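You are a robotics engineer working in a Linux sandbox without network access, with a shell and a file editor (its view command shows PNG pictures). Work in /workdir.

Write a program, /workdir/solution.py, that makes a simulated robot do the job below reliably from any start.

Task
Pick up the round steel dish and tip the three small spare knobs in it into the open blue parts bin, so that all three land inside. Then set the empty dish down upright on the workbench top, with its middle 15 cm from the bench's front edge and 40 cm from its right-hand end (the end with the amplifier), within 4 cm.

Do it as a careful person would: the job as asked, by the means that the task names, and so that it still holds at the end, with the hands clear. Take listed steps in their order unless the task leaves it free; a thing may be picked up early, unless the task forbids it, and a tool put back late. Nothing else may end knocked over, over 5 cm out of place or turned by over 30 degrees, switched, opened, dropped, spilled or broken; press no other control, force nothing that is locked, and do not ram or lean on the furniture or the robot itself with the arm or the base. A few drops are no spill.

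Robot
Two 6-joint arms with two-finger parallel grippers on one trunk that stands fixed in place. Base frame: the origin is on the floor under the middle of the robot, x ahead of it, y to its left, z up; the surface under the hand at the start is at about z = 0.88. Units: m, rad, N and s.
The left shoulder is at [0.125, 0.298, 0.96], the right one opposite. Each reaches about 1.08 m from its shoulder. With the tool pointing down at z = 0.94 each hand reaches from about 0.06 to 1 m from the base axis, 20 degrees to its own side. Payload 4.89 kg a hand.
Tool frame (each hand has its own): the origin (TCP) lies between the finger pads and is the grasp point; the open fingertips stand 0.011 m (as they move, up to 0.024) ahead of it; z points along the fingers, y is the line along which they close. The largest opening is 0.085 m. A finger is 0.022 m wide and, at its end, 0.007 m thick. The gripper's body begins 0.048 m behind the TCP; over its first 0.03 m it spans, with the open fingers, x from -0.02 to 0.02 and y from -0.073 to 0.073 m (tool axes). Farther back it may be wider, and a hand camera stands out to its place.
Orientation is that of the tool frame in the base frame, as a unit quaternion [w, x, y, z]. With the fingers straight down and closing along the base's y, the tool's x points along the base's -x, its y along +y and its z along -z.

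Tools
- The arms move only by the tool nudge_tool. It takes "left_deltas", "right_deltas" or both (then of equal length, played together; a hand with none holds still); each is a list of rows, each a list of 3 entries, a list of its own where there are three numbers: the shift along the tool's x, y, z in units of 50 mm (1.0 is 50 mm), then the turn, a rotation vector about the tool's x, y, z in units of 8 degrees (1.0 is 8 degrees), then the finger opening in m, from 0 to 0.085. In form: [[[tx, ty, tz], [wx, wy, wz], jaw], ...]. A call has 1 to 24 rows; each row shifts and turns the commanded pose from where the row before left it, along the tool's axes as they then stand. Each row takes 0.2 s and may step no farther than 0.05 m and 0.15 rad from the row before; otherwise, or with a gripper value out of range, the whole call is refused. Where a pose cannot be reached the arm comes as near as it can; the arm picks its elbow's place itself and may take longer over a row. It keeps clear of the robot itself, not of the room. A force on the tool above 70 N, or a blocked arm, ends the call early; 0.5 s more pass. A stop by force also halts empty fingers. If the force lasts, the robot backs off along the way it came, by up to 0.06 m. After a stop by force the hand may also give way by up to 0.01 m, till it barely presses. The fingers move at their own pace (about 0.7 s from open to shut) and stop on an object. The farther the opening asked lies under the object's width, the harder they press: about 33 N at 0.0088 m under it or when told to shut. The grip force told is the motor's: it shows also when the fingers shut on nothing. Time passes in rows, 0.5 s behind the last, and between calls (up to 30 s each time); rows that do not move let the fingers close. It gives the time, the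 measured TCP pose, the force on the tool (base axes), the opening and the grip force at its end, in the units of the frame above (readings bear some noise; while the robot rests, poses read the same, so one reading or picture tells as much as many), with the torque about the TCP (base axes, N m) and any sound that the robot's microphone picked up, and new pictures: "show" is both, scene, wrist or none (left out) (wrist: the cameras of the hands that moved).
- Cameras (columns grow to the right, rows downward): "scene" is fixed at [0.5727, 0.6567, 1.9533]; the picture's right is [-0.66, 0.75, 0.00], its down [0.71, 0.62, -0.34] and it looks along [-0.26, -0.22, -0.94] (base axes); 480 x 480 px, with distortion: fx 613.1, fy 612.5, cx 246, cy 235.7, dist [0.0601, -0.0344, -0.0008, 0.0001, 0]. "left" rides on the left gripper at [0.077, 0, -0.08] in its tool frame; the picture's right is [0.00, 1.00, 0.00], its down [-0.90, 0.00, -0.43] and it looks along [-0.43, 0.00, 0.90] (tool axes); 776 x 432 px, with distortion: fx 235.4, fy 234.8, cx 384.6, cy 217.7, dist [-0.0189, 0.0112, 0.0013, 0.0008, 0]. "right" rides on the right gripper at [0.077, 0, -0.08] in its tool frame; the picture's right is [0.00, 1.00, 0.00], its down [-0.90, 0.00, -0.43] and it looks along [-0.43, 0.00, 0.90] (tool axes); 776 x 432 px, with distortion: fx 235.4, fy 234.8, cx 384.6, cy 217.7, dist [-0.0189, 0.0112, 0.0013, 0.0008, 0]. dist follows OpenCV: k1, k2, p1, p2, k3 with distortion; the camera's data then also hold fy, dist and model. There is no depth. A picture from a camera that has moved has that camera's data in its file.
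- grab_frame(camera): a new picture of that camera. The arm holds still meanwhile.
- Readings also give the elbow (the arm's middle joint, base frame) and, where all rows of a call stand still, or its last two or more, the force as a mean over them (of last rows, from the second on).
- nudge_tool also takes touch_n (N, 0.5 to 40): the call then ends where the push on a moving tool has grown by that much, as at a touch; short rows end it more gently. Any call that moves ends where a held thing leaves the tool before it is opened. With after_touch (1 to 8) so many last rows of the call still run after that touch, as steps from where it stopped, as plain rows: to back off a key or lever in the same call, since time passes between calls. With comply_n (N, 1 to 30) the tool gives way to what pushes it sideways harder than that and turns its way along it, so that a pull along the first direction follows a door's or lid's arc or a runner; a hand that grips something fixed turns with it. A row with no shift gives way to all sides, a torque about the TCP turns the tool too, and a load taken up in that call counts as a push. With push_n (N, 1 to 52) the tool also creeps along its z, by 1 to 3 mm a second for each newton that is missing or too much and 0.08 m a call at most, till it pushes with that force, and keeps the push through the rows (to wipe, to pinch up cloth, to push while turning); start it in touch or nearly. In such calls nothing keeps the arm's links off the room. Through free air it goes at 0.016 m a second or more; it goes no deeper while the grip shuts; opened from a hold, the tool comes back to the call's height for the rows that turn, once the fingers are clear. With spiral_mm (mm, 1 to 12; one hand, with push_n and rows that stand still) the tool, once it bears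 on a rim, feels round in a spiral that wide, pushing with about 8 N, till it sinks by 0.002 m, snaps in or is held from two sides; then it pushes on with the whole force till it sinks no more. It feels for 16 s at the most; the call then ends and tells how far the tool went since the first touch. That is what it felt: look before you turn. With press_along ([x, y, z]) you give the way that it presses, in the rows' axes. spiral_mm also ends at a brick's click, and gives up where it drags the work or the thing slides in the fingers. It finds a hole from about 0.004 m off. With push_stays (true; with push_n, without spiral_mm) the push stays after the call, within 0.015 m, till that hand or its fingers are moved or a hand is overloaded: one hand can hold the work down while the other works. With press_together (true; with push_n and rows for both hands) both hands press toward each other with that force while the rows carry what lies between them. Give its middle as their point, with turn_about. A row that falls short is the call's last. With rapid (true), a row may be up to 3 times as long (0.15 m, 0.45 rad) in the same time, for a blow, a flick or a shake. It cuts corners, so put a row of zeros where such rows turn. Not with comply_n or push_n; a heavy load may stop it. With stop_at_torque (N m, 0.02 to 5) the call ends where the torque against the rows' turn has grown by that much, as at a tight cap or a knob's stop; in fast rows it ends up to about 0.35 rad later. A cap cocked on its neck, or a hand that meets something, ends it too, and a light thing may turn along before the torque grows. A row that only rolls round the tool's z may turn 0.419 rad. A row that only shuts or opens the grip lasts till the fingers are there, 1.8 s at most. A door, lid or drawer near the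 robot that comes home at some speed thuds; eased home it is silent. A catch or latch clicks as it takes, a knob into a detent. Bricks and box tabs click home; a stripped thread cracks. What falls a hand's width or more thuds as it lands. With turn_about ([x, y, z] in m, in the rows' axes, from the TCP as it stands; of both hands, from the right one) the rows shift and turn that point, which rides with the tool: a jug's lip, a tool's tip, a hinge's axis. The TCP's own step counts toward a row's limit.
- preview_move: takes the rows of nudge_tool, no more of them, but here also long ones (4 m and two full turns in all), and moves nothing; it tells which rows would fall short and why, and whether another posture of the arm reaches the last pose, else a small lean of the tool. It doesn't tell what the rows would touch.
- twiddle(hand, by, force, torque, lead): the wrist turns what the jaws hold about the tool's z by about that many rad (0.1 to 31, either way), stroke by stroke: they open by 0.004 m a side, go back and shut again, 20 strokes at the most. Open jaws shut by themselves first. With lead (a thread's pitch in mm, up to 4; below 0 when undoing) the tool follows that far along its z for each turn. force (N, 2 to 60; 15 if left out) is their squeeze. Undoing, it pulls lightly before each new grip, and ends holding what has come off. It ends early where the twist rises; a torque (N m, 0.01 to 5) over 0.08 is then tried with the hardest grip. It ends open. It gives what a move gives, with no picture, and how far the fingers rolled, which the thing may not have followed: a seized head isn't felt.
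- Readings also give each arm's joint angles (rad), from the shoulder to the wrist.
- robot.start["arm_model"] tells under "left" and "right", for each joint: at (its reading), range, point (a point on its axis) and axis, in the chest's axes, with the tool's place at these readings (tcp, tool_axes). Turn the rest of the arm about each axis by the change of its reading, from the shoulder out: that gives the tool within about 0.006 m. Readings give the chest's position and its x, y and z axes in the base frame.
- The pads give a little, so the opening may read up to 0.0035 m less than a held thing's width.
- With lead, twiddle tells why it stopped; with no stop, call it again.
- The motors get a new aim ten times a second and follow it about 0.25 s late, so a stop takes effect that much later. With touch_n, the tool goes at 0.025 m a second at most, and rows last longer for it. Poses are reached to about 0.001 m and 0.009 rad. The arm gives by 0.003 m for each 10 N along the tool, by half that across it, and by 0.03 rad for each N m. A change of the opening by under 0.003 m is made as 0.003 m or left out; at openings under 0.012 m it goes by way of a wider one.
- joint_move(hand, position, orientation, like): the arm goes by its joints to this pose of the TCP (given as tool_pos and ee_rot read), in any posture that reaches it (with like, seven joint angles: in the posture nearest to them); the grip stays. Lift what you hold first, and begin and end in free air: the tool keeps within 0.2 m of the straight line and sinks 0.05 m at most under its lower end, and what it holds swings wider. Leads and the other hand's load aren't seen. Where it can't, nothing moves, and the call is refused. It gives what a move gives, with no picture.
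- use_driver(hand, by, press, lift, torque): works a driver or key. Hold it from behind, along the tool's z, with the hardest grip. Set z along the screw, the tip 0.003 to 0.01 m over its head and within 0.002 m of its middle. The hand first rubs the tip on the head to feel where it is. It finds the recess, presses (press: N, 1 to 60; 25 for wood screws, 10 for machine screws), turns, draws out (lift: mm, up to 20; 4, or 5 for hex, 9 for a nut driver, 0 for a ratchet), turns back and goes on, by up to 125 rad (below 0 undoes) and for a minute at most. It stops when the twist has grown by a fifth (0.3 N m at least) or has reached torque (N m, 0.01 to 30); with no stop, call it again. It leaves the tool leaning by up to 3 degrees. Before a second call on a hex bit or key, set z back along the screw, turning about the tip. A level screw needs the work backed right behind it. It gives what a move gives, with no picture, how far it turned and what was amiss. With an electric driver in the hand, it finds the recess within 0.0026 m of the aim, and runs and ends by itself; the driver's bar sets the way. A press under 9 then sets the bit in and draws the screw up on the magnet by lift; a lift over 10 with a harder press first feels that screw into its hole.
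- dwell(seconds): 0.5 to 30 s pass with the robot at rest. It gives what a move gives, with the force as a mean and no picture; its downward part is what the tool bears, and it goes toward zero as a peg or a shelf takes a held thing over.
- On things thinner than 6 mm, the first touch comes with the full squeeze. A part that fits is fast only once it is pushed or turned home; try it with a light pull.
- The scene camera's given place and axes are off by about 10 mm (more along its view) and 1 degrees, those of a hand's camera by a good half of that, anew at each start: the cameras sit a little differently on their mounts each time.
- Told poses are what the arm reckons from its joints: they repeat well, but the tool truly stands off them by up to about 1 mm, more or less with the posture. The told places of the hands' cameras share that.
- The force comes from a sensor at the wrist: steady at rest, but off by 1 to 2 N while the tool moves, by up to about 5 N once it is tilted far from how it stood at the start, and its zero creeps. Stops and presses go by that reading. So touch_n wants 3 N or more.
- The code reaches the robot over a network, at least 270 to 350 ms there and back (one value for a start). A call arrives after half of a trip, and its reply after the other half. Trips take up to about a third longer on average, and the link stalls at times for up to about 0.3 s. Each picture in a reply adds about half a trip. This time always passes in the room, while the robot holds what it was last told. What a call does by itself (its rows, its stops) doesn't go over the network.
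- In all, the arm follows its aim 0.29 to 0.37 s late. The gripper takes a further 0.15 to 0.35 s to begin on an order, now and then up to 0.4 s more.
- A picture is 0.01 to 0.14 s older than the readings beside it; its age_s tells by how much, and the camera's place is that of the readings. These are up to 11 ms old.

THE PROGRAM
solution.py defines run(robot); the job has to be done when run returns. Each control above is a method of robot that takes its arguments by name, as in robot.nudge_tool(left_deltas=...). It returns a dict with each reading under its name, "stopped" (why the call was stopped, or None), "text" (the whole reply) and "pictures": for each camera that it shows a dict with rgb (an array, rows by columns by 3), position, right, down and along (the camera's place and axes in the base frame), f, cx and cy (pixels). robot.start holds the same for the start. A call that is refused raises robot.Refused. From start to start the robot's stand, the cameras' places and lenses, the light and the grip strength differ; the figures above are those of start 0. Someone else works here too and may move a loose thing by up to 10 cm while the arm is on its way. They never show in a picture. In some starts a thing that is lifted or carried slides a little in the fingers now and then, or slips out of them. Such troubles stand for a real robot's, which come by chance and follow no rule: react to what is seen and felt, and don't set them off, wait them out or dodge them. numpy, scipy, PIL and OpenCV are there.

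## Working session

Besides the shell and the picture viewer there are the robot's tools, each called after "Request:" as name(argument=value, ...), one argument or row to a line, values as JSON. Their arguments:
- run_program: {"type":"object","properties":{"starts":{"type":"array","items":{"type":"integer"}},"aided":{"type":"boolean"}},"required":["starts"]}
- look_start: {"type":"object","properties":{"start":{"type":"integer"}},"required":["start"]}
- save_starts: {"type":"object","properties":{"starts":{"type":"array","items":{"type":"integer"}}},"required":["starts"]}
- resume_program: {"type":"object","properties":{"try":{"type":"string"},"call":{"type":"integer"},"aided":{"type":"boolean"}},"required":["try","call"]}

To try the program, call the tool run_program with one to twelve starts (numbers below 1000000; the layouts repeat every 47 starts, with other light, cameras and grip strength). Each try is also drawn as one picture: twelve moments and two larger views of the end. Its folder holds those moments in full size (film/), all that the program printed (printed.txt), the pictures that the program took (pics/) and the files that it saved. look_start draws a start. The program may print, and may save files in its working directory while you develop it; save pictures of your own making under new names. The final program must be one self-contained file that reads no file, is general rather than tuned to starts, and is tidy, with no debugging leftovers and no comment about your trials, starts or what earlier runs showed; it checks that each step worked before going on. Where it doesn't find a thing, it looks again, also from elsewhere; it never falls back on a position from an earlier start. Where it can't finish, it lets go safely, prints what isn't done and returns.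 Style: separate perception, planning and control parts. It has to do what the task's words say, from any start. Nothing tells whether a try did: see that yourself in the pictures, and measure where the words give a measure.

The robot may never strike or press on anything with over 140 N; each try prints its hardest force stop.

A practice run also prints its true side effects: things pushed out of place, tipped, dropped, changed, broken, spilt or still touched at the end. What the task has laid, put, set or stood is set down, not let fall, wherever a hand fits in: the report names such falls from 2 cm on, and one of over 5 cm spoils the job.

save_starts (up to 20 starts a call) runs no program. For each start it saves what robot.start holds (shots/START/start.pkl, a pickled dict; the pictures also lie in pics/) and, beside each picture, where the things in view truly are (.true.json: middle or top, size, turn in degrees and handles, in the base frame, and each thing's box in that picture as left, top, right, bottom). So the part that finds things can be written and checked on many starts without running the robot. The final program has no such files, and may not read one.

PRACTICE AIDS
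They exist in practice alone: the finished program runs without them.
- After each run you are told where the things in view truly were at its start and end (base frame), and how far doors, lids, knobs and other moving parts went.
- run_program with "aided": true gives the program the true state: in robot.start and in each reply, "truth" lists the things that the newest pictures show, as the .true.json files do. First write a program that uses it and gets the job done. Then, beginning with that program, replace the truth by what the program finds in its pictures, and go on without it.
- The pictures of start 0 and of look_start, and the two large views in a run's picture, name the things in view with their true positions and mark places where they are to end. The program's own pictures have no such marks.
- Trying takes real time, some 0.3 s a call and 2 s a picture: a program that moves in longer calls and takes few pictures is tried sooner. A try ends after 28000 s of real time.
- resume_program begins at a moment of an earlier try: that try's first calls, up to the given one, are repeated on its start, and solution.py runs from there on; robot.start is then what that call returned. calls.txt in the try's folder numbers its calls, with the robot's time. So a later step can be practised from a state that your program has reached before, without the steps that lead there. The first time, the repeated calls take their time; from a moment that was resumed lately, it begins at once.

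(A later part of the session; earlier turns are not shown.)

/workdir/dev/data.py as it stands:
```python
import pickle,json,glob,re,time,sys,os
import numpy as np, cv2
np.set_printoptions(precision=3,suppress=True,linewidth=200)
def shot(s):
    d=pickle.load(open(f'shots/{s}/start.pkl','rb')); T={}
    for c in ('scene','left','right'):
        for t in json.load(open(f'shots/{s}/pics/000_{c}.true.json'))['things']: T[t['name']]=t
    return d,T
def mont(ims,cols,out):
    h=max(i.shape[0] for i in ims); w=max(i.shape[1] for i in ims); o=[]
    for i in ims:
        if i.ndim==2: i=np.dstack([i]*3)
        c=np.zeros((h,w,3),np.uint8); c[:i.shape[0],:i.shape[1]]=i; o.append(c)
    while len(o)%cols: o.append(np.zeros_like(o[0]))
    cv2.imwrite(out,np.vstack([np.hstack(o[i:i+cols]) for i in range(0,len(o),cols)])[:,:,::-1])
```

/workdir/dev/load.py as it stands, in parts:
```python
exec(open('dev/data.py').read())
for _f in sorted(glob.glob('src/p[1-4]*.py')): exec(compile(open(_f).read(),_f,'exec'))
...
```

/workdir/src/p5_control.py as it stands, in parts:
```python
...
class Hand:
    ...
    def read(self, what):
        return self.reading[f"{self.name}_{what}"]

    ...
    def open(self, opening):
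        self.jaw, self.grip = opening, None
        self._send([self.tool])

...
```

Request:
run_program(
  starts=[4011,4123,4237,4348,4452,4569,4671,4786,4893,4905,5017,5129],
  aided=false,
)

```text
start 4011: the program ran to its end; ended at 75 s after 34 calls; force stops 0; side effects: none; picture: runs/023_start4011/film.png
truly, at the start (base frame, m): steel parts dish middle [0.771, 0.007, 0.901], turned -135.0 degrees; knob bin middle [0.955, 0.177, 0.942], turned -45.0 degrees; white spare knob middle [0.788, 0.025, 0.901], turned -135.0 degrees; black spare knob middle [0.771, -0.021, 0.901], turned -135.0 degrees; cream spare knob middle [0.742, 0.007, 0.901], turned -135.0 degrees; workbench top top [1.057, -0.124, 0.88], turned -135.0 degrees
truly, at the end (base frame, m): steel parts dish middle [0.615, -0.157, 0.901], turned -140.0 degrees; knob bin middle [0.955, 0.177, 0.942], turned -45.0 degrees; white spare knob middle [0.898, 0.186, 0.895], turned -80.0 degrees; black spare knob middle [0.87, 0.123, 0.895], turned -104.0 degrees; cream spare knob middle [0.902, 0.147, 0.891], turned -74.0 degrees; workbench top top [1.057, -0.124, 0.88], turned -135.0 degrees; gold spare knob middle [0.99, 0.212, 0.891], turned -135.0 degrees; brown spare knob middle [0.936, 0.154, 0.891], turned -135.0 degrees; blue plectrum middle [1.145, 0.141, 0.881], turned -35.0 degrees; red plectrum middle [1.173, 0.164, 0.881], turned -105.0 degrees; desoldering wick middle [1.241, 0.193, 0.884], turned -65.0 degrees; green nine-volt battery middle [1.039, -0.079, 0.888], turned -120.0 degrees; battery test key middle [1.15, -0.083, 0.909], slid to -0.0 (shut 0.0, open 0.002); red hookup wire middle [1.317, 0.292, 0.908], turned -135.0 degrees; battery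 tester middle [1.188, -0.07, 0.893], turned -135.0 degrees
truly, parts that move: battery test key slides from 0 (shut) to 2 (open) mm: -0 at the start, -0 to -0 on the way, -0 at the end; top bench drawer slides from 0 (shut) to 360 (open) mm: 0 at the start, 0 to 0 on the way, 0 at the end; second bench drawer slides from 0 (shut) to 360 (open) mm: 0 at the start, 0 to 0 on the way, 0 at the end
Done: the three knobs are in the bin and the empty dish stands at its place.

start 4123: the program ran to its end; ended at 75 s after 34 calls; force stops 0; side effects: none; picture: runs/023_start4123/film.png
truly, at the start (base frame, m): steel parts dish middle [0.7, 0.007, 0.901], turned -135.0 degrees; knob bin middle [0.884, 0.177, 0.942], turned -45.0 degrees; white spare knob middle [0.718, 0.025, 0.901], turned -135.0 degrees; black spare knob middle [0.7, -0.021, 0.901], turned -135.0 degrees; cream spare knob middle [0.672, 0.007, 0.901], turned -135.0 degrees; workbench top top [0.986, -0.124, 0.88], turned -135.0 degrees
truly, at the end (base frame, m): steel parts dish middle [0.543, -0.155, 0.901], turned -134.0 degrees; knob bin middle [0.884, 0.177, 0.942], turned -45.0 degrees; white spare knob middle [0.831, 0.176, 0.895], turned -165.0 degrees; black spare knob middle [0.812, 0.159, 0.891], turned -13.0 degrees; cream spare knob middle [0.783, 0.14, 0.895], turned -166.0 degrees; workbench top top [0.986, -0.124, 0.88], turned -135.0 degrees; gold spare knob middle [0.919, 0.212, 0.891], turned -135.0 degrees; brown spare knob middle [0.863, 0.156, 0.891], turned -135.0 degrees; blue plectrum middle [1.074, 0.141, 0.881], turned -35.0 degrees; red plectrum middle [1.103, 0.163, 0.881], turned -105.0 degrees; desoldering wick middle [1.171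, 0.193, 0.884], turned -65.0 degrees; wire offcut middle [1.112, 0.077, 0.882], turned -95.0 degrees; green nine-volt battery middle [0.968, -0.079, 0.888], turned -120.0 degrees; red hookup wire middle [1.246, 0.292, 0.908], turned -135.0 degrees; guitar lead plug middle [1.217, 0.135, 0.887], turned -44.0 degrees; battery test key middle [1.08, -0.083, 0.909], slid to -0.0 (shut 0.0, open 0.002)
truly, parts that move: battery test key slides from 0 (shut) to 2 (open) mm: -0 at the start, -0 to -0 on the way, -0 at the end; second bench drawer slides from 0 (shut) to 360 (open) mm: 0 at the start, 0 to 0 on the way, 0 at the end
Done: the three knobs are in the bin and the empty dish stands at its place.

start 4237: the program ran to its end; ended at 77 s after 34 calls; force stops 0; side effects: none; picture: runs/023_start4237/film.png
truly, at the start (base frame, m): steel parts dish middle [0.735, 0.043, 0.901], turned -135.0 degrees; knob bin middle [0.919, 0.212, 0.942], turned -45.0 degrees; white spare knob middle [0.753, 0.06, 0.901], turned -135.0 degrees; black spare knob middle [0.735, 0.014, 0.901], turned -135.0 degrees; cream spare knob middle [0.707, 0.043, 0.901], turned -135.0 degrees; workbench top top [1.022, -0.088, 0.88], turned -135.0 degrees
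truly, at the end (base frame, m): steel parts dish middle [0.581, -0.116, 0.901], turned -124.0 degrees; knob bin middle [0.919, 0.212, 0.942], turned -45.0 degrees; white spare knob middle [0.823, 0.193, 0.891], turned -108.0 degrees; black spare knob middle [0.877, 0.199, 0.891], turned 90.0 degrees; cream spare knob middle [0.913, 0.256, 0.891], turned 161.0 degrees; workbench top top [1.022, -0.088, 0.88], turned -135.0 degrees; gold spare knob middle [0.955, 0.248, 0.891], turned -135.0 degrees; brown spare knob middle [0.899, 0.19, 0.891], turned -134.0 degrees; blue plectrum middle [1.109, 0.177, 0.881], turned -35.0 degrees; red plectrum middle [1.138, 0.199, 0.881], turned -105.0 degrees; desoldering wick middle [1.206, 0.228, 0.884], turned -65.0 degrees; battery test key middle [1.115, -0.047, 0.909], slid to -0.0 (shut 0.0, open 0.002); red hookup wire middle [1.282, 0.328, 0.908], turned -135.0 degrees; battery tester middle [1.153, -0.035, 0.893], turned -135.0 degrees
truly, parts that move: battery test key slides from 0 (shut) to 2 (open) mm: -0 at the start, -0 to -0 on the way, -0 at the end; second bench drawer slides from 0 (shut) to 360 (open) mm: 0 at the start, 0 to 0 on the way, 0 at the end
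Done: the three knobs are in the bin and the empty dish stands at its place.

start 4348: the program ran to its end; ended at 100 s after 51 calls; force stops 0; side effects: none; picture: runs/023_start4348/film.png
truly, at the start (base frame, m): steel parts dish middle [0.7, 0.007, 0.901], turned -135.0 degrees; knob bin middle [0.884, 0.177, 0.942], turned -45.0 degrees; white spare knob middle [0.718, 0.025, 0.901], turned -135.0 degrees; black spare knob middle [0.7, -0.021, 0.901], turned -135.0 degrees; cream spare knob middle [0.672, 0.007, 0.901], turned -135.0 degrees; workbench top top [0.986, -0.124, 0.88], turned -135.0 degrees
truly, at the end (base frame, m): steel parts dish middle [0.544, -0.153, 0.901], turned -131.0 degrees; knob bin middle [0.884, 0.177, 0.942], turned -45.0 degrees; white spare knob middle [0.874, 0.174, 0.891], turned 168.0 degrees; black spare knob middle [0.817, 0.179, 0.891], turned -104.0 degrees; cream spare knob middle [0.913, 0.246, 0.891], turned 91.0 degrees; workbench top top [0.986, -0.124, 0.88], turned -135.0 degrees; gold spare knob middle [0.92, 0.211, 0.891], turned -135.0 degrees; brown spare knob middle [0.863, 0.151, 0.891], turned -139.0 degrees; blue plectrum middle [1.074, 0.141, 0.881], turned -35.0 degrees; red plectrum middle [1.102, 0.164, 0.881], turned -105.0 degrees; wire offcut middle [1.112, 0.077, 0.882], turned -95.0 degrees; desoldering wick middle [1.171, 0.193, 0.884], turned -65.0 degrees; green nine-volt battery middle [0.968, -0.079, 0.888], turned -120.0 degrees
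truly, parts that move: second bench drawer slides from 0 (shut) to 360 (open) mm: 0 at the start, 0 to 0 on the way, 0 at the end; battery test key slides from 0 (shut) to 2 (open) mm: -0 at the start, -0 to -0 on the way, -0 at the end
Trouble: the dish has slid 13 mm in the fingers.
Done: the three knobs are in the bin and the empty dish stands at its place.

start 4452: the program ran to its end; ended at 73 s after 34 calls; force stops 0; side effects: none; picture: runs/023_start4452/film.png
truly, at the start (base frame, m): steel parts dish middle [0.7, 0.007, 0.901], turned -135.0 degrees; knob bin middle [0.884, 0.177, 0.942], turned -45.0 degrees; white spare knob middle [0.718, 0.025, 0.901], turned -135.0 degrees; black spare knob middle [0.7, -0.021, 0.901], turned -135.0 degrees; cream spare knob middle [0.672, 0.007, 0.901], turned -135.0 degrees; workbench top top [0.986, -0.124, 0.88], turned -135.0 degrees
truly, at the end (base frame, m): steel parts dish middle [0.543, -0.148, 0.901], turned -133.0 degrees; knob bin middle [0.884, 0.177, 0.942], turned -45.0 degrees; white spare knob middle [0.849, 0.182, 0.895], turned 47.0 degrees; black spare knob middle [0.815, 0.17, 0.895], turned 73.0 degrees; cream spare knob middle [0.799, 0.148, 0.891], turned -5.0 degrees; workbench top top [0.986, -0.124, 0.88], turned -135.0 degrees; gold spare knob middle [0.919, 0.212, 0.891], turned -135.0 degrees; brown spare knob middle [0.87, 0.15, 0.891], turned -144.0 degrees; blue plectrum middle [1.074, 0.141, 0.881], turned -35.0 degrees; red plectrum middle [1.102, 0.164, 0.881], turned -105.0 degrees; wire offcut middle [1.112, 0.077, 0.882], turned -95.0 degrees; desoldering wick middle [1.171, 0.193, 0.884], turned -65.0 degrees; green nine-volt battery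 middle [0.968, -0.079, 0.888], turned -120.0 degrees; guitar lead plug middle [1.217, 0.135, 0.887], turned -44.0 degrees; red hookup wire middle [1.246, 0.292, 0.908], turned -135.0 degrees; battery test key middle [1.08, -0.083, 0.909], slid to -0.0 (shut 0.0, open 0.002)
truly, parts that move: battery test key slides from 0 (shut) to 2 (open) mm: -0 at the start, -0 to -0 on the way, -0 at the end; second bench drawer slides from 0 (shut) to 360 (open) mm: 0 at the start, 0 to 0 on the way, 0 at the end
Done: the three knobs are in the bin and the empty dish stands at its place.

start 4569: the program ran to its end; ended at 76 s after 35 calls; force stops 0; side effects: none; picture: runs/023_start4569/film.png
truly, at the start (base frame, m): steel parts dish middle [0.44, 0.45, 0.901], turned -90.0 degrees; knob bin middle [0.45, 0.7, 0.942], turned 0.0 degrees; white spare knob middle [0.44, 0.475, 0.901], turned -90.0 degrees; black spare knob middle [0.46, 0.43, 0.901], turned -90.0 degrees; cream spare knob middle [0.42, 0.43, 0.901], turned -90.0 degrees; workbench top top [0.735, 0.56, 0.88], turned -90.0 degrees
truly, at the end (base frame, m): steel parts dish middle [0.434, 0.227, 0.901], turned -149.0 degrees; knob bin middle [0.45, 0.7, 0.942], turned 0.0 degrees; white spare knob middle [0.506, 0.714, 0.891], turned 15.0 degrees; black spare knob middle [0.466, 0.631, 0.891], turned -72.0 degrees; cream spare knob middle [0.466, 0.685, 0.895], turned -127.0 degrees; workbench top top [0.735, 0.56, 0.88], turned -90.0 degrees; gold spare knob middle [0.45, 0.75, 0.891], turned -90.0 degrees; brown spare knob middle [0.45, 0.67, 0.891], turned -90.0 degrees; blue plectrum middle [0.61, 0.809, 0.881], turned 10.0 degrees; red plectrum middle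 [0.614, 0.845, 0.881], turned -60.0 degrees; wire offcut middle [0.682, 0.79, 0.882], turned -50.0 degrees; desoldering wick middle [0.642, 0.914, 0.884], turned -20.0 degrees; green nine-volt battery middle [0.691, 0.578, 0.888], turned -75.0 degrees; battery test key middle [0.772, 0.655, 0.909], slid to -0.0 (shut 0.0, open 0.002); guitar lead plug middle [0.715, 0.906, 0.887], turned 1.0 degrees; red hookup wire middle [0.625, 1.038, 0.908], turned -90.0 degrees
truly, parts that move: battery test key slides from 0 (shut) to 2 (open) mm: -0 at the start, -0 to -0 on the way, -0 at the end
Done: the three knobs are in the bin and the empty dish stands at its place.

start 4671: the program ran to its end; ended at 85 s after 39 calls; force stops 0; side effects: none; picture: runs/023_start4671/film.png
truly, at the start (base frame, m): steel parts dish middle [0.44, 0.5, 0.901], turned -90.0 degrees; knob bin middle [0.45, 0.75, 0.942], turned 0.0 degrees; white spare knob middle [0.44, 0.525, 0.901], turned -90.0 degrees; black spare knob middle [0.46, 0.48, 0.901], turned -90.0 degrees; cream spare knob middle [0.42, 0.48, 0.901], turned -90.0 degrees; workbench top top [0.735, 0.61, 0.88], turned -90.0 degrees
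truly, at the end (base frame, m): steel parts dish middle [0.442, 0.269, 0.901], turned -93.0 degrees; knob bin middle [0.45, 0.75, 0.942], turned 0.0 degrees; white spare knob middle [0.396, 0.683, 0.891], turned -61.0 degrees; black spare knob middle [0.463, 0.771, 0.891], turned -8.0 degrees; cream spare knob middle [0.438, 0.778, 0.891], turned 56.0 degrees; workbench top top [0.735, 0.61, 0.88], turned -90.0 degrees; brown spare knob middle [0.45, 0.72, 0.891], turned -90.0 degrees; gold spare knob middle [0.45, 0.801, 0.891], turned -91.0 degrees; blue plectrum middle [0.61, 0.859, 0.881], turned 10.0 degrees; red plectrum middle [0.614, 0.895, 0.881], turned -60.0 degrees; wire offcut middle [0.682, 0.84, 0.882], turned -50.0 degrees; desoldering wick middle [0.642, 0.964, 0.884], turned -20.0 degrees; green nine-volt battery middle [0.691, 0.628, 0.888], turned -75.0 degrees
truly, parts that move: battery test key slides from 0 (shut) to 2 (open) mm: -0 at the start, -0 to -0 on the way, -0 at the end
Done: the three knobs are in the bin and the empty dish stands at its place.

start 4786: the program ran to its end; ended at 67 s after 32 calls; force stops 0; side effects: none; picture: runs/023_start4786/film.png
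truly, at the start (base frame, m): steel parts dish middle [0.44, 0.5, 0.901], turned -90.0 degrees; knob bin middle [0.45, 0.75, 0.942], turned 0.0 degrees; white spare knob middle [0.44, 0.525, 0.901], turned -90.0 degrees; black spare knob middle [0.46, 0.48, 0.901], turned -90.0 degrees; cream spare knob middle [0.42, 0.48, 0.901], turned -90.0 degrees; workbench top top [0.735, 0.61, 0.88], turned -90.0 degrees
truly, at the end (base frame, m): steel parts dish middle [0.442, 0.273, 0.901], turned -88.0 degrees; knob bin middle [0.45, 0.75, 0.942], turned 0.0 degrees; white spare knob middle [0.44, 0.774, 0.891], turned 165.0 degrees; black spare knob middle [0.395, 0.73, 0.891], turned -47.0 degrees; cream spare knob middle [0.505, 0.727, 0.895], turned 132.0 degrees; workbench top top [0.735, 0.61, 0.88], turned -90.0 degrees; brown spare knob middle [0.45, 0.72, 0.891], turned -90.0 degrees; gold spare knob middle [0.45, 0.8, 0.891], turned -90.0 degrees; green nine-volt battery middle [0.691, 0.628, 0.888], turned -75.0 degrees
truly, parts that move: battery test key slides from 0 (shut) to 2 (open) mm: -0 at the start, -0 to -0 on the way, -0 at the end
Done: the three knobs are in the bin and the empty dish stands at its place.

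start 4893: the program ran to its end; ended at 77 s after 35 calls; force stops 0; side effects: none; picture: runs/023_start4893/film.png
truly, at the start (base frame, m): steel parts dish middle [0.44, 0.45, 0.901], turned -90.0 degrees; knob bin middle [0.45, 0.7, 0.942], turned 0.0 degrees; white spare knob middle [0.44, 0.475, 0.901], turned -90.0 degrees; black spare knob middle [0.46, 0.43, 0.901], turned -90.0 degrees; cream spare knob middle [0.42, 0.43, 0.901], turned -90.0 degrees; workbench top top [0.735, 0.56, 0.88], turned -90.0 degrees
truly, at the end (base frame, m): steel parts dish middle [0.44, 0.226, 0.901], turned -141.0 degrees; knob bin middle [0.45, 0.7, 0.942], turned 0.0 degrees; white spare knob middle [0.409, 0.718, 0.895], turned -64.0 degrees; black spare knob middle [0.502, 0.685, 0.895], turned -57.0 degrees; cream spare knob middle [0.472, 0.674, 0.891], turned -179.0 degrees; workbench top top [0.735, 0.56, 0.88], turned -90.0 degrees; gold spare knob middle [0.45, 0.75, 0.891], turned -90.0 degrees; brown spare knob middle [0.449, 0.67, 0.891], turned -90.0 degrees; blue plectrum middle [0.61, 0.809, 0.881], turned 10.0 degrees; red plectrum middle [0.614, 0.845, 0.881], turned -60.0 degrees; wire offcut middle [0.682, 0.79, 0.882], turned -50.0 degrees; desoldering wick middle [0.642, 0.914, 0.884], turned -20.0 degrees; green nine-volt battery middle [0.691, 0.578, 0.888], turned -75.0 degrees; battery test key middle [0.772, 0.655, 0.909], slid to -0.0 (shut 0.0, open 0.002); red hookup wire middle [0.625, 1.038, 0.908], turned -90.0 degrees; battery tester middle [0.79, 0.69, 0.893], turned -90.0 degrees
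truly, parts that move: battery test key slides from 0 (shut) to 2 (open) mm: -0 at the start, -0 to -0 on the way, -0 at the end
Done: the three knobs are in the bin and the empty dish stands at its place.

start 4905: the program ran to its end; ended at 74 s after 34 calls; force stops 0; side effects: none; picture: runs/023_start4905/film.png
truly, at the start (base frame, m): steel parts dish middle [0.735, 0.043, 0.901], turned -135.0 degrees; knob bin middle [0.919, 0.212, 0.942], turned -45.0 degrees; white spare knob middle [0.753, 0.06, 0.901], turned -135.0 degrees; black spare knob middle [0.735, 0.014, 0.901], turned -135.0 degrees; cream spare knob middle [0.707, 0.043, 0.901], turned -135.0 degrees; workbench top top [1.022, -0.088, 0.88], turned -135.0 degrees
truly, at the end (base frame, m): steel parts dish middle [0.579, -0.118, 0.901], turned -133.0 degrees; knob bin middle [0.919, 0.212, 0.942], turned -45.0 degrees; white spare knob middle [0.84, 0.201, 0.891], turned 138.0 degrees; black spare knob middle [0.862, 0.192, 0.895], turned -116.0 degrees; cream spare knob middle [0.895, 0.217, 0.891], turned -18.0 degrees; workbench top top [1.022, -0.088, 0.88], turned -135.0 degrees; gold spare knob middle [0.955, 0.248, 0.891], turned -135.0 degrees; brown spare knob middle [0.898, 0.191, 0.891], turned -135.0 degrees; blue plectrum middle [1.109, 0.177, 0.881], turned -35.0 degrees; red plectrum middle [1.138, 0.199, 0.881], turned -105.0 degrees; desoldering wick middle [1.206, 0.228, 0.884], turned -65.0 degrees; green nine-volt battery middle [1.003, -0.044, 0.888], turned -120.0 degrees; red hookup wire middle [1.282, 0.328, 0.908], turned -135.0 degrees; battery tester middle [1.153, -0.035, 0.893], turned -135.0 degrees
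truly, parts that move: battery test key slides from 0 (shut) to 2 (open) mm: -0 at the start, -0 to -0 on the way, -0 at the end; second bench drawer slides from 0 (shut) to 360 (open) mm: 0 at the start, 0 to 0 on the way, 0 at the end
Done: the three knobs are in the bin and the empty dish stands at its place.

start 5017: the program ran to its end; ended at 68 s after 32 calls; force stops 0; side effects: none; picture: runs/023_start5017/film.png
truly, at the start (base frame, m): steel parts dish middle [0.44, 0.5, 0.901], turned -90.0 degrees; knob bin middle [0.45, 0.75, 0.942], turned 0.0 degrees; white spare knob middle [0.44, 0.525, 0.901], turned -90.0 degrees; black spare knob middle [0.46, 0.48, 0.901], turned -90.0 degrees; cream spare knob middle [0.42, 0.48, 0.901], turned -90.0 degrees; workbench top top [0.735, 0.61, 0.88], turned -90.0 degrees
truly, at the end (base frame, m): steel parts dish middle [0.438, 0.273, 0.901], turned -90.0 degrees; knob bin middle [0.45, 0.75, 0.942], turned 0.0 degrees; white spare knob middle [0.428, 0.749, 0.895], turned -150.0 degrees; black spare knob middle [0.465, 0.784, 0.891], turned -176.0 degrees; cream spare knob middle [0.427, 0.713, 0.891], turned -97.0 degrees; workbench top top [0.735, 0.61, 0.88], turned -90.0 degrees; brown spare knob middle [0.45, 0.72, 0.891], turned -90.0 degrees; gold spare knob middle [0.45, 0.802, 0.891], turned -87.0 degrees; green nine-volt battery middle [0.691, 0.628, 0.888], turned -75.0 degrees
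truly, parts that move: battery test key slides from 0 (shut) to 2 (open) mm: -0 at the start, -0 to -0 on the way, -0 at the end
Done: the three knobs are in the bin and the empty dish stands at its place.

start 5129: the program ran to its end; ended at 76 s after 34 calls; force stops 0; side effects: none; picture: runs/023_start5129/film.png
truly, at the start (base frame, m): steel parts dish middle [0.771, 0.007, 0.901], turned -135.0 degrees; knob bin middle [0.955, 0.177, 0.942], turned -45.0 degrees; white spare knob middle [0.788, 0.025, 0.901], turned -135.0 degrees; black spare knob middle [0.771, -0.021, 0.901], turned -135.0 degrees; cream spare knob middle [0.742, 0.007, 0.901], turned -135.0 degrees; workbench top top [1.057, -0.124, 0.88], turned -135.0 degrees
truly, at the end (base frame, m): steel parts dish middle [0.619, -0.153, 0.901], turned -145.0 degrees; knob bin middle [0.955, 0.177, 0.942], turned -45.0 degrees; white spare knob middle [0.995, 0.245, 0.891], turned -108.0 degrees; black spare knob middle [0.904, 0.102, 0.891], turned -85.0 degrees; cream spare knob middle [0.887, 0.147, 0.891], turned -176.0 degrees; workbench top top [1.057, -0.124, 0.88], turned -135.0 degrees; gold spare knob middle [0.99, 0.211, 0.891], turned -135.0 degrees; brown spare knob middle [0.933, 0.156, 0.891], turned -135.0 degrees; blue plectrum middle [1.145, 0.141, 0.881], turned -35.0 degrees; red plectrum middle [1.173, 0.163, 0.881], turned -105.0 degrees; wire offcut middle [1.182, 0.077, 0.882], turned -95.0 degrees; desoldering wick middle [1.241, 0.193, 0.884], turned -65.0 degrees; green nine-volt battery middle [1.039, -0.079, 0.888], turned -120.0 degrees; battery test key middle [1.15, -0.083, 0.909], slid to -0.0 (shut 0.0, open 0.002); guitar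 lead plug middle [1.288, 0.135, 0.887], turned -44.0 degrees; red hookup wire middle [1.317, 0.292, 0.908], turned -135.0 degrees
truly, parts that move: battery test key slides from 0 (shut) to 2 (open) mm: -0 at the start, -0 to -0 on the way, -0 at the end; second bench drawer slides from 0 (shut) to 360 (open) mm: 0 at the start, 0 to 0 on the way, 0 at the end
Done: the three knobs are in the bin and the empty dish stands at its place.
```

```bash
cd /workdir; cat > dev/judge.py <<'E'
exec(open('dev/data.py').read())
d,T=shot(0); w=T['workbench top']; L,W=w['size'][:2]; print('bench size',w['size'],'bin',T['knob bin']['size'])
def h(a): return np.array([np.cos(np.radians(a)),np.sin(np.radians(a))])
def judge(name,top,yaw,dish,bin_,byaw,knobs):
    right,inward=h(yaw),h(yaw+90); r=np.subtract(dish[:2],top)
    fr,ff=L/2-r@right,W/2+r@inward
    ks=[(round(1000*np.subtract(k[:2],bin_)@h(byaw+90)),round(1000*np.subtract(k[:2],bin_)@h(byaw))) for k in knobs]
    print(name,'from right %.1f front %.1f miss %.1f cm'%(100*fr,100*ff,100*np.hypot(fr-.4,ff-.15)),'knobs in bin frame',ks,'inside',all(abs(a)<112 and abs(b)<69 for a,b in ks))
E
cat > dev/j23.py <<'E'
exec(open('dev/judge.py').read())
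A=((1.057,-.124),-135);B=((.986,-.124),-135);C=((1.022,-.088),-135);D=((.735,.56),-90);F=((.735,.61),-90)
a=((.955,.177),-45);b=((.884,.177),-45);c=((.919,.212),-45);dd=((.45,.7),0);f=((.45,.75),0)
for n,be,di,bi,k in [
(4011,A,(.615,-.157),a,[(.898,.186),(.87,.123),(.902,.147)]),
(4123,B,(.543,-.155),b,[(.831,.176),(.812,.159),(.783,.14)]),
(4237,C,(.581,-.116),c,[(.823,.193),(.877,.199),(.913,.256)]),
(4348,B,(.544,-.153),b,[(.874,.174),(.817,.179),(.913,.246)]),
(4452,B,(.543,-.148),b,[(.849,.182),(.815,.17),(.799,.148)]),
(4569,D,(.434,.227),dd,[(.506,.714),(.466,.631),(.466,.685)]),
(4671,F,(.442,.269),f,[(.396,.683),(.463,.771),(.438,.778)]),
(4786,F,(.442,.273),f,[(.44,.774),(.395,.73),(.505,.727)]),
(4893,D,(.44,.226),dd,[(.409,.718),(.502,.685),(.472,.674)]),
(4905,C,(.579,-.118),c,[(.84,.201),(.862,.192),(.895,.217)]),
(5017,F,(.438,.273),f,[(.428,.749),(.465,.784),(.427,.713)]),
(5129,A,(.619,-.153),a,[(.995,.245),(.904,.102),(.887,.147)])]: judge(n,*be,di,*bi,k)
E
python dev/j23.py
```

```text
bench size [1.44, 0.87] bin [0.15, 0.235, 0.125]
4011 from right 38.4 front 14.6 miss 1.6 cm knobs in bin frame [(-34, -47), (-98, -22), (-59, -16)] inside True
4123 from right 38.5 front 14.4 miss 1.6 cm knobs in bin frame [(-38, -37), (-64, -38), (-98, -45)] inside True
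4237 from right 38.8 front 14.3 miss 1.4 cm knobs in bin frame [(-81, -54), (-39, -21), (27, -35)] inside True
4348 from right 38.7 front 14.3 miss 1.5 cm knobs in bin frame [(-9, -5), (-46, -49), (69, -28)] inside True
4452 from right 39.0 front 13.9 miss 1.5 cm knobs in bin frame [(-21, -28), (-54, -44), (-81, -40)] inside True
4569 from right 38.7 front 13.4 miss 2.1 cm knobs in bin frame [(14, 56), (-69, 16), (-15, 16)] inside True
4671 from right 37.9 front 14.2 miss 2.2 cm knobs in bin frame [(-67, -54), (21, 13), (28, -12)] inside True
4786 from right 38.3 front 14.2 miss 1.9 cm knobs in bin frame [(24, -10), (-20, -55), (-23, 55)] inside True
4893 from right 38.6 front 14.0 miss 1.7 cm knobs in bin frame [(18, -41), (-15, 52), (-26, 22)] inside True
4905 from right 38.6 front 14.3 miss 1.6 cm knobs in bin frame [(-64, -48), (-54, -26), (-13, -21)] inside True
5017 from right 38.3 front 13.8 miss 2.1 cm knobs in bin frame [(-1, -22), (34, 15), (-37, -23)] inside True
5129 from right 39.0 front 14.6 miss 1.1 cm knobs in bin frame [(76, -20), (-89, 17), (-69, -27)] inside True
```

View /workdir/runs/023_start4671/film.png

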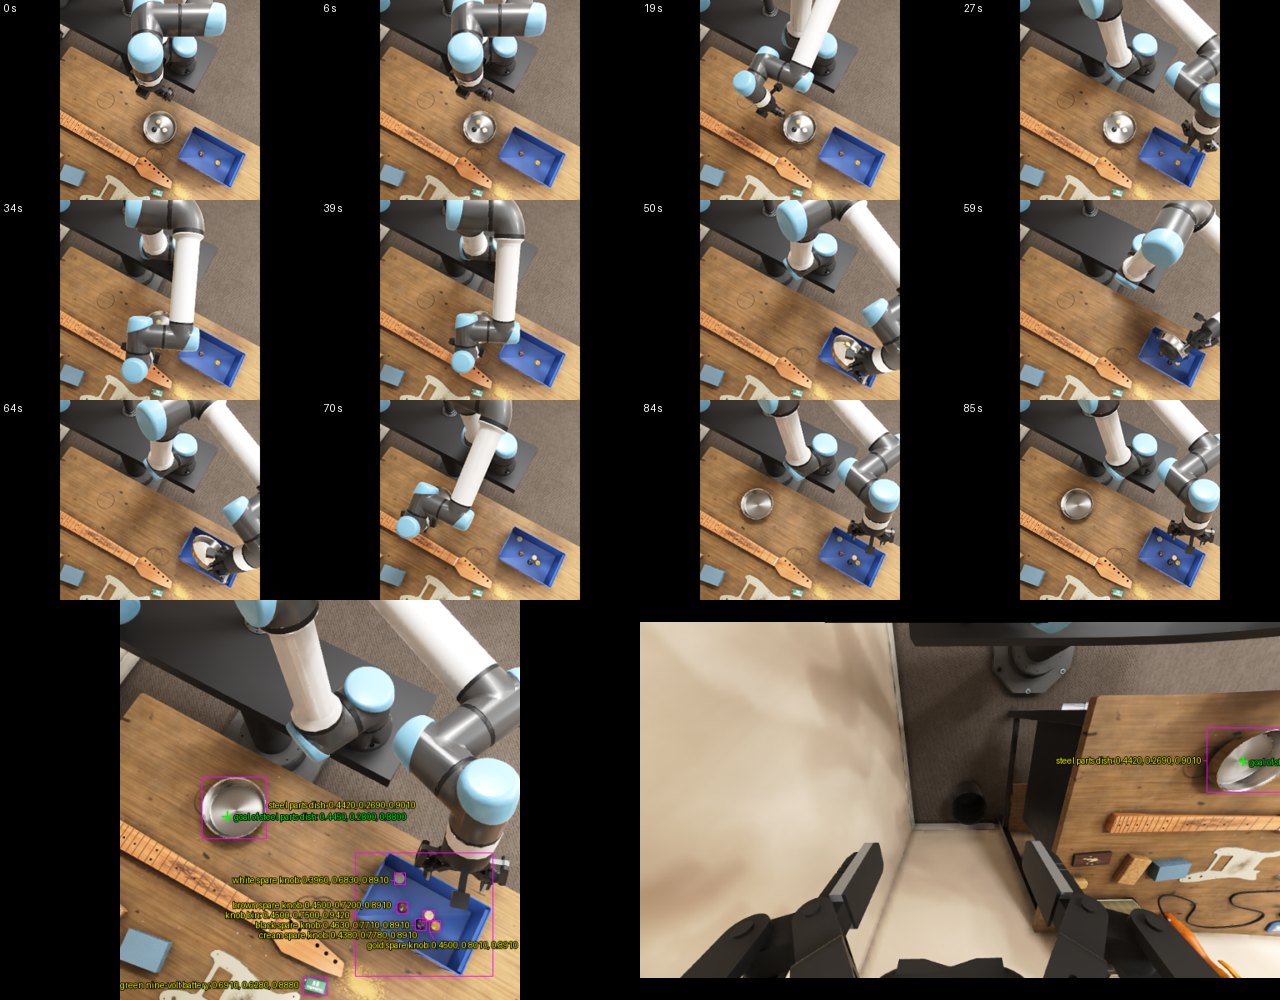

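```bash
cd /workdir && md5sum solution.py && wc -l solution.py && cat dev/j23.py && ls | head -50
```

```text
c801782f3c8ee601ebf1f6fc7b64290a  solution.py
1436 solution.py
exec(open('dev/judge.py').read())
A=((1.057,-.124),-135);B=((.986,-.124),-135);C=((1.022,-.088),-135);D=((.735,.56),-90);F=((.735,.61),-90)
a=((.955,.177),-45);b=((.884,.177),-45);c=((.919,.212),-45);dd=((.45,.7),0);f=((.45,.75),0)
for n,be,di,bi,k in [
(4011,A,(.615,-.157),a,[(.898,.186),(.87,.123),(.902,.147)]),
(4123,B,(.543,-.155),b,[(.831,.176),(.812,.159),(.783,.14)]),
(4237,C,(.581,-.116),c,[(.823,.193),(.877,.199),(.913,.256)]),
(4348,B,(.544,-.153),b,[(.874,.174),(.817,.179),(.913,.246)]),
(4452,B,(.543,-.148),b,[(.849,.182),(.815,.17),(.799,.148)]),
(4569,D,(.434,.227),dd,[(.506,.714),(.466,.631),(.466,.685)]),
(4671,F,(.442,.269),f,[(.396,.683),(.463,.771),(.438,.778)]),
(4786,F,(.442,.273),f,[(.44,.774),(.395,.73),(.505,.727)]),
(4893,D,(.44,.226),dd,[(.409,.718),(.502,.685),(.472,.674)]),
(4905,C,(.579,-.118),c,[(.84,.201),(.862,.192),(.895,.217)]),
(5017,F,(.438,.273),f,[(.428,.749),(.465,.784),(.427,.713)]),
(5129,A,(.619,-.153),a,[(.995,.245),(.904,.102),(.887,.147)])]: judge(n,*be,di,*bi,k)
__pycache__
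dev
pics
runs
shots
solution.py
src
src_v1
src_v2
src_v3
src_v4
start0
```

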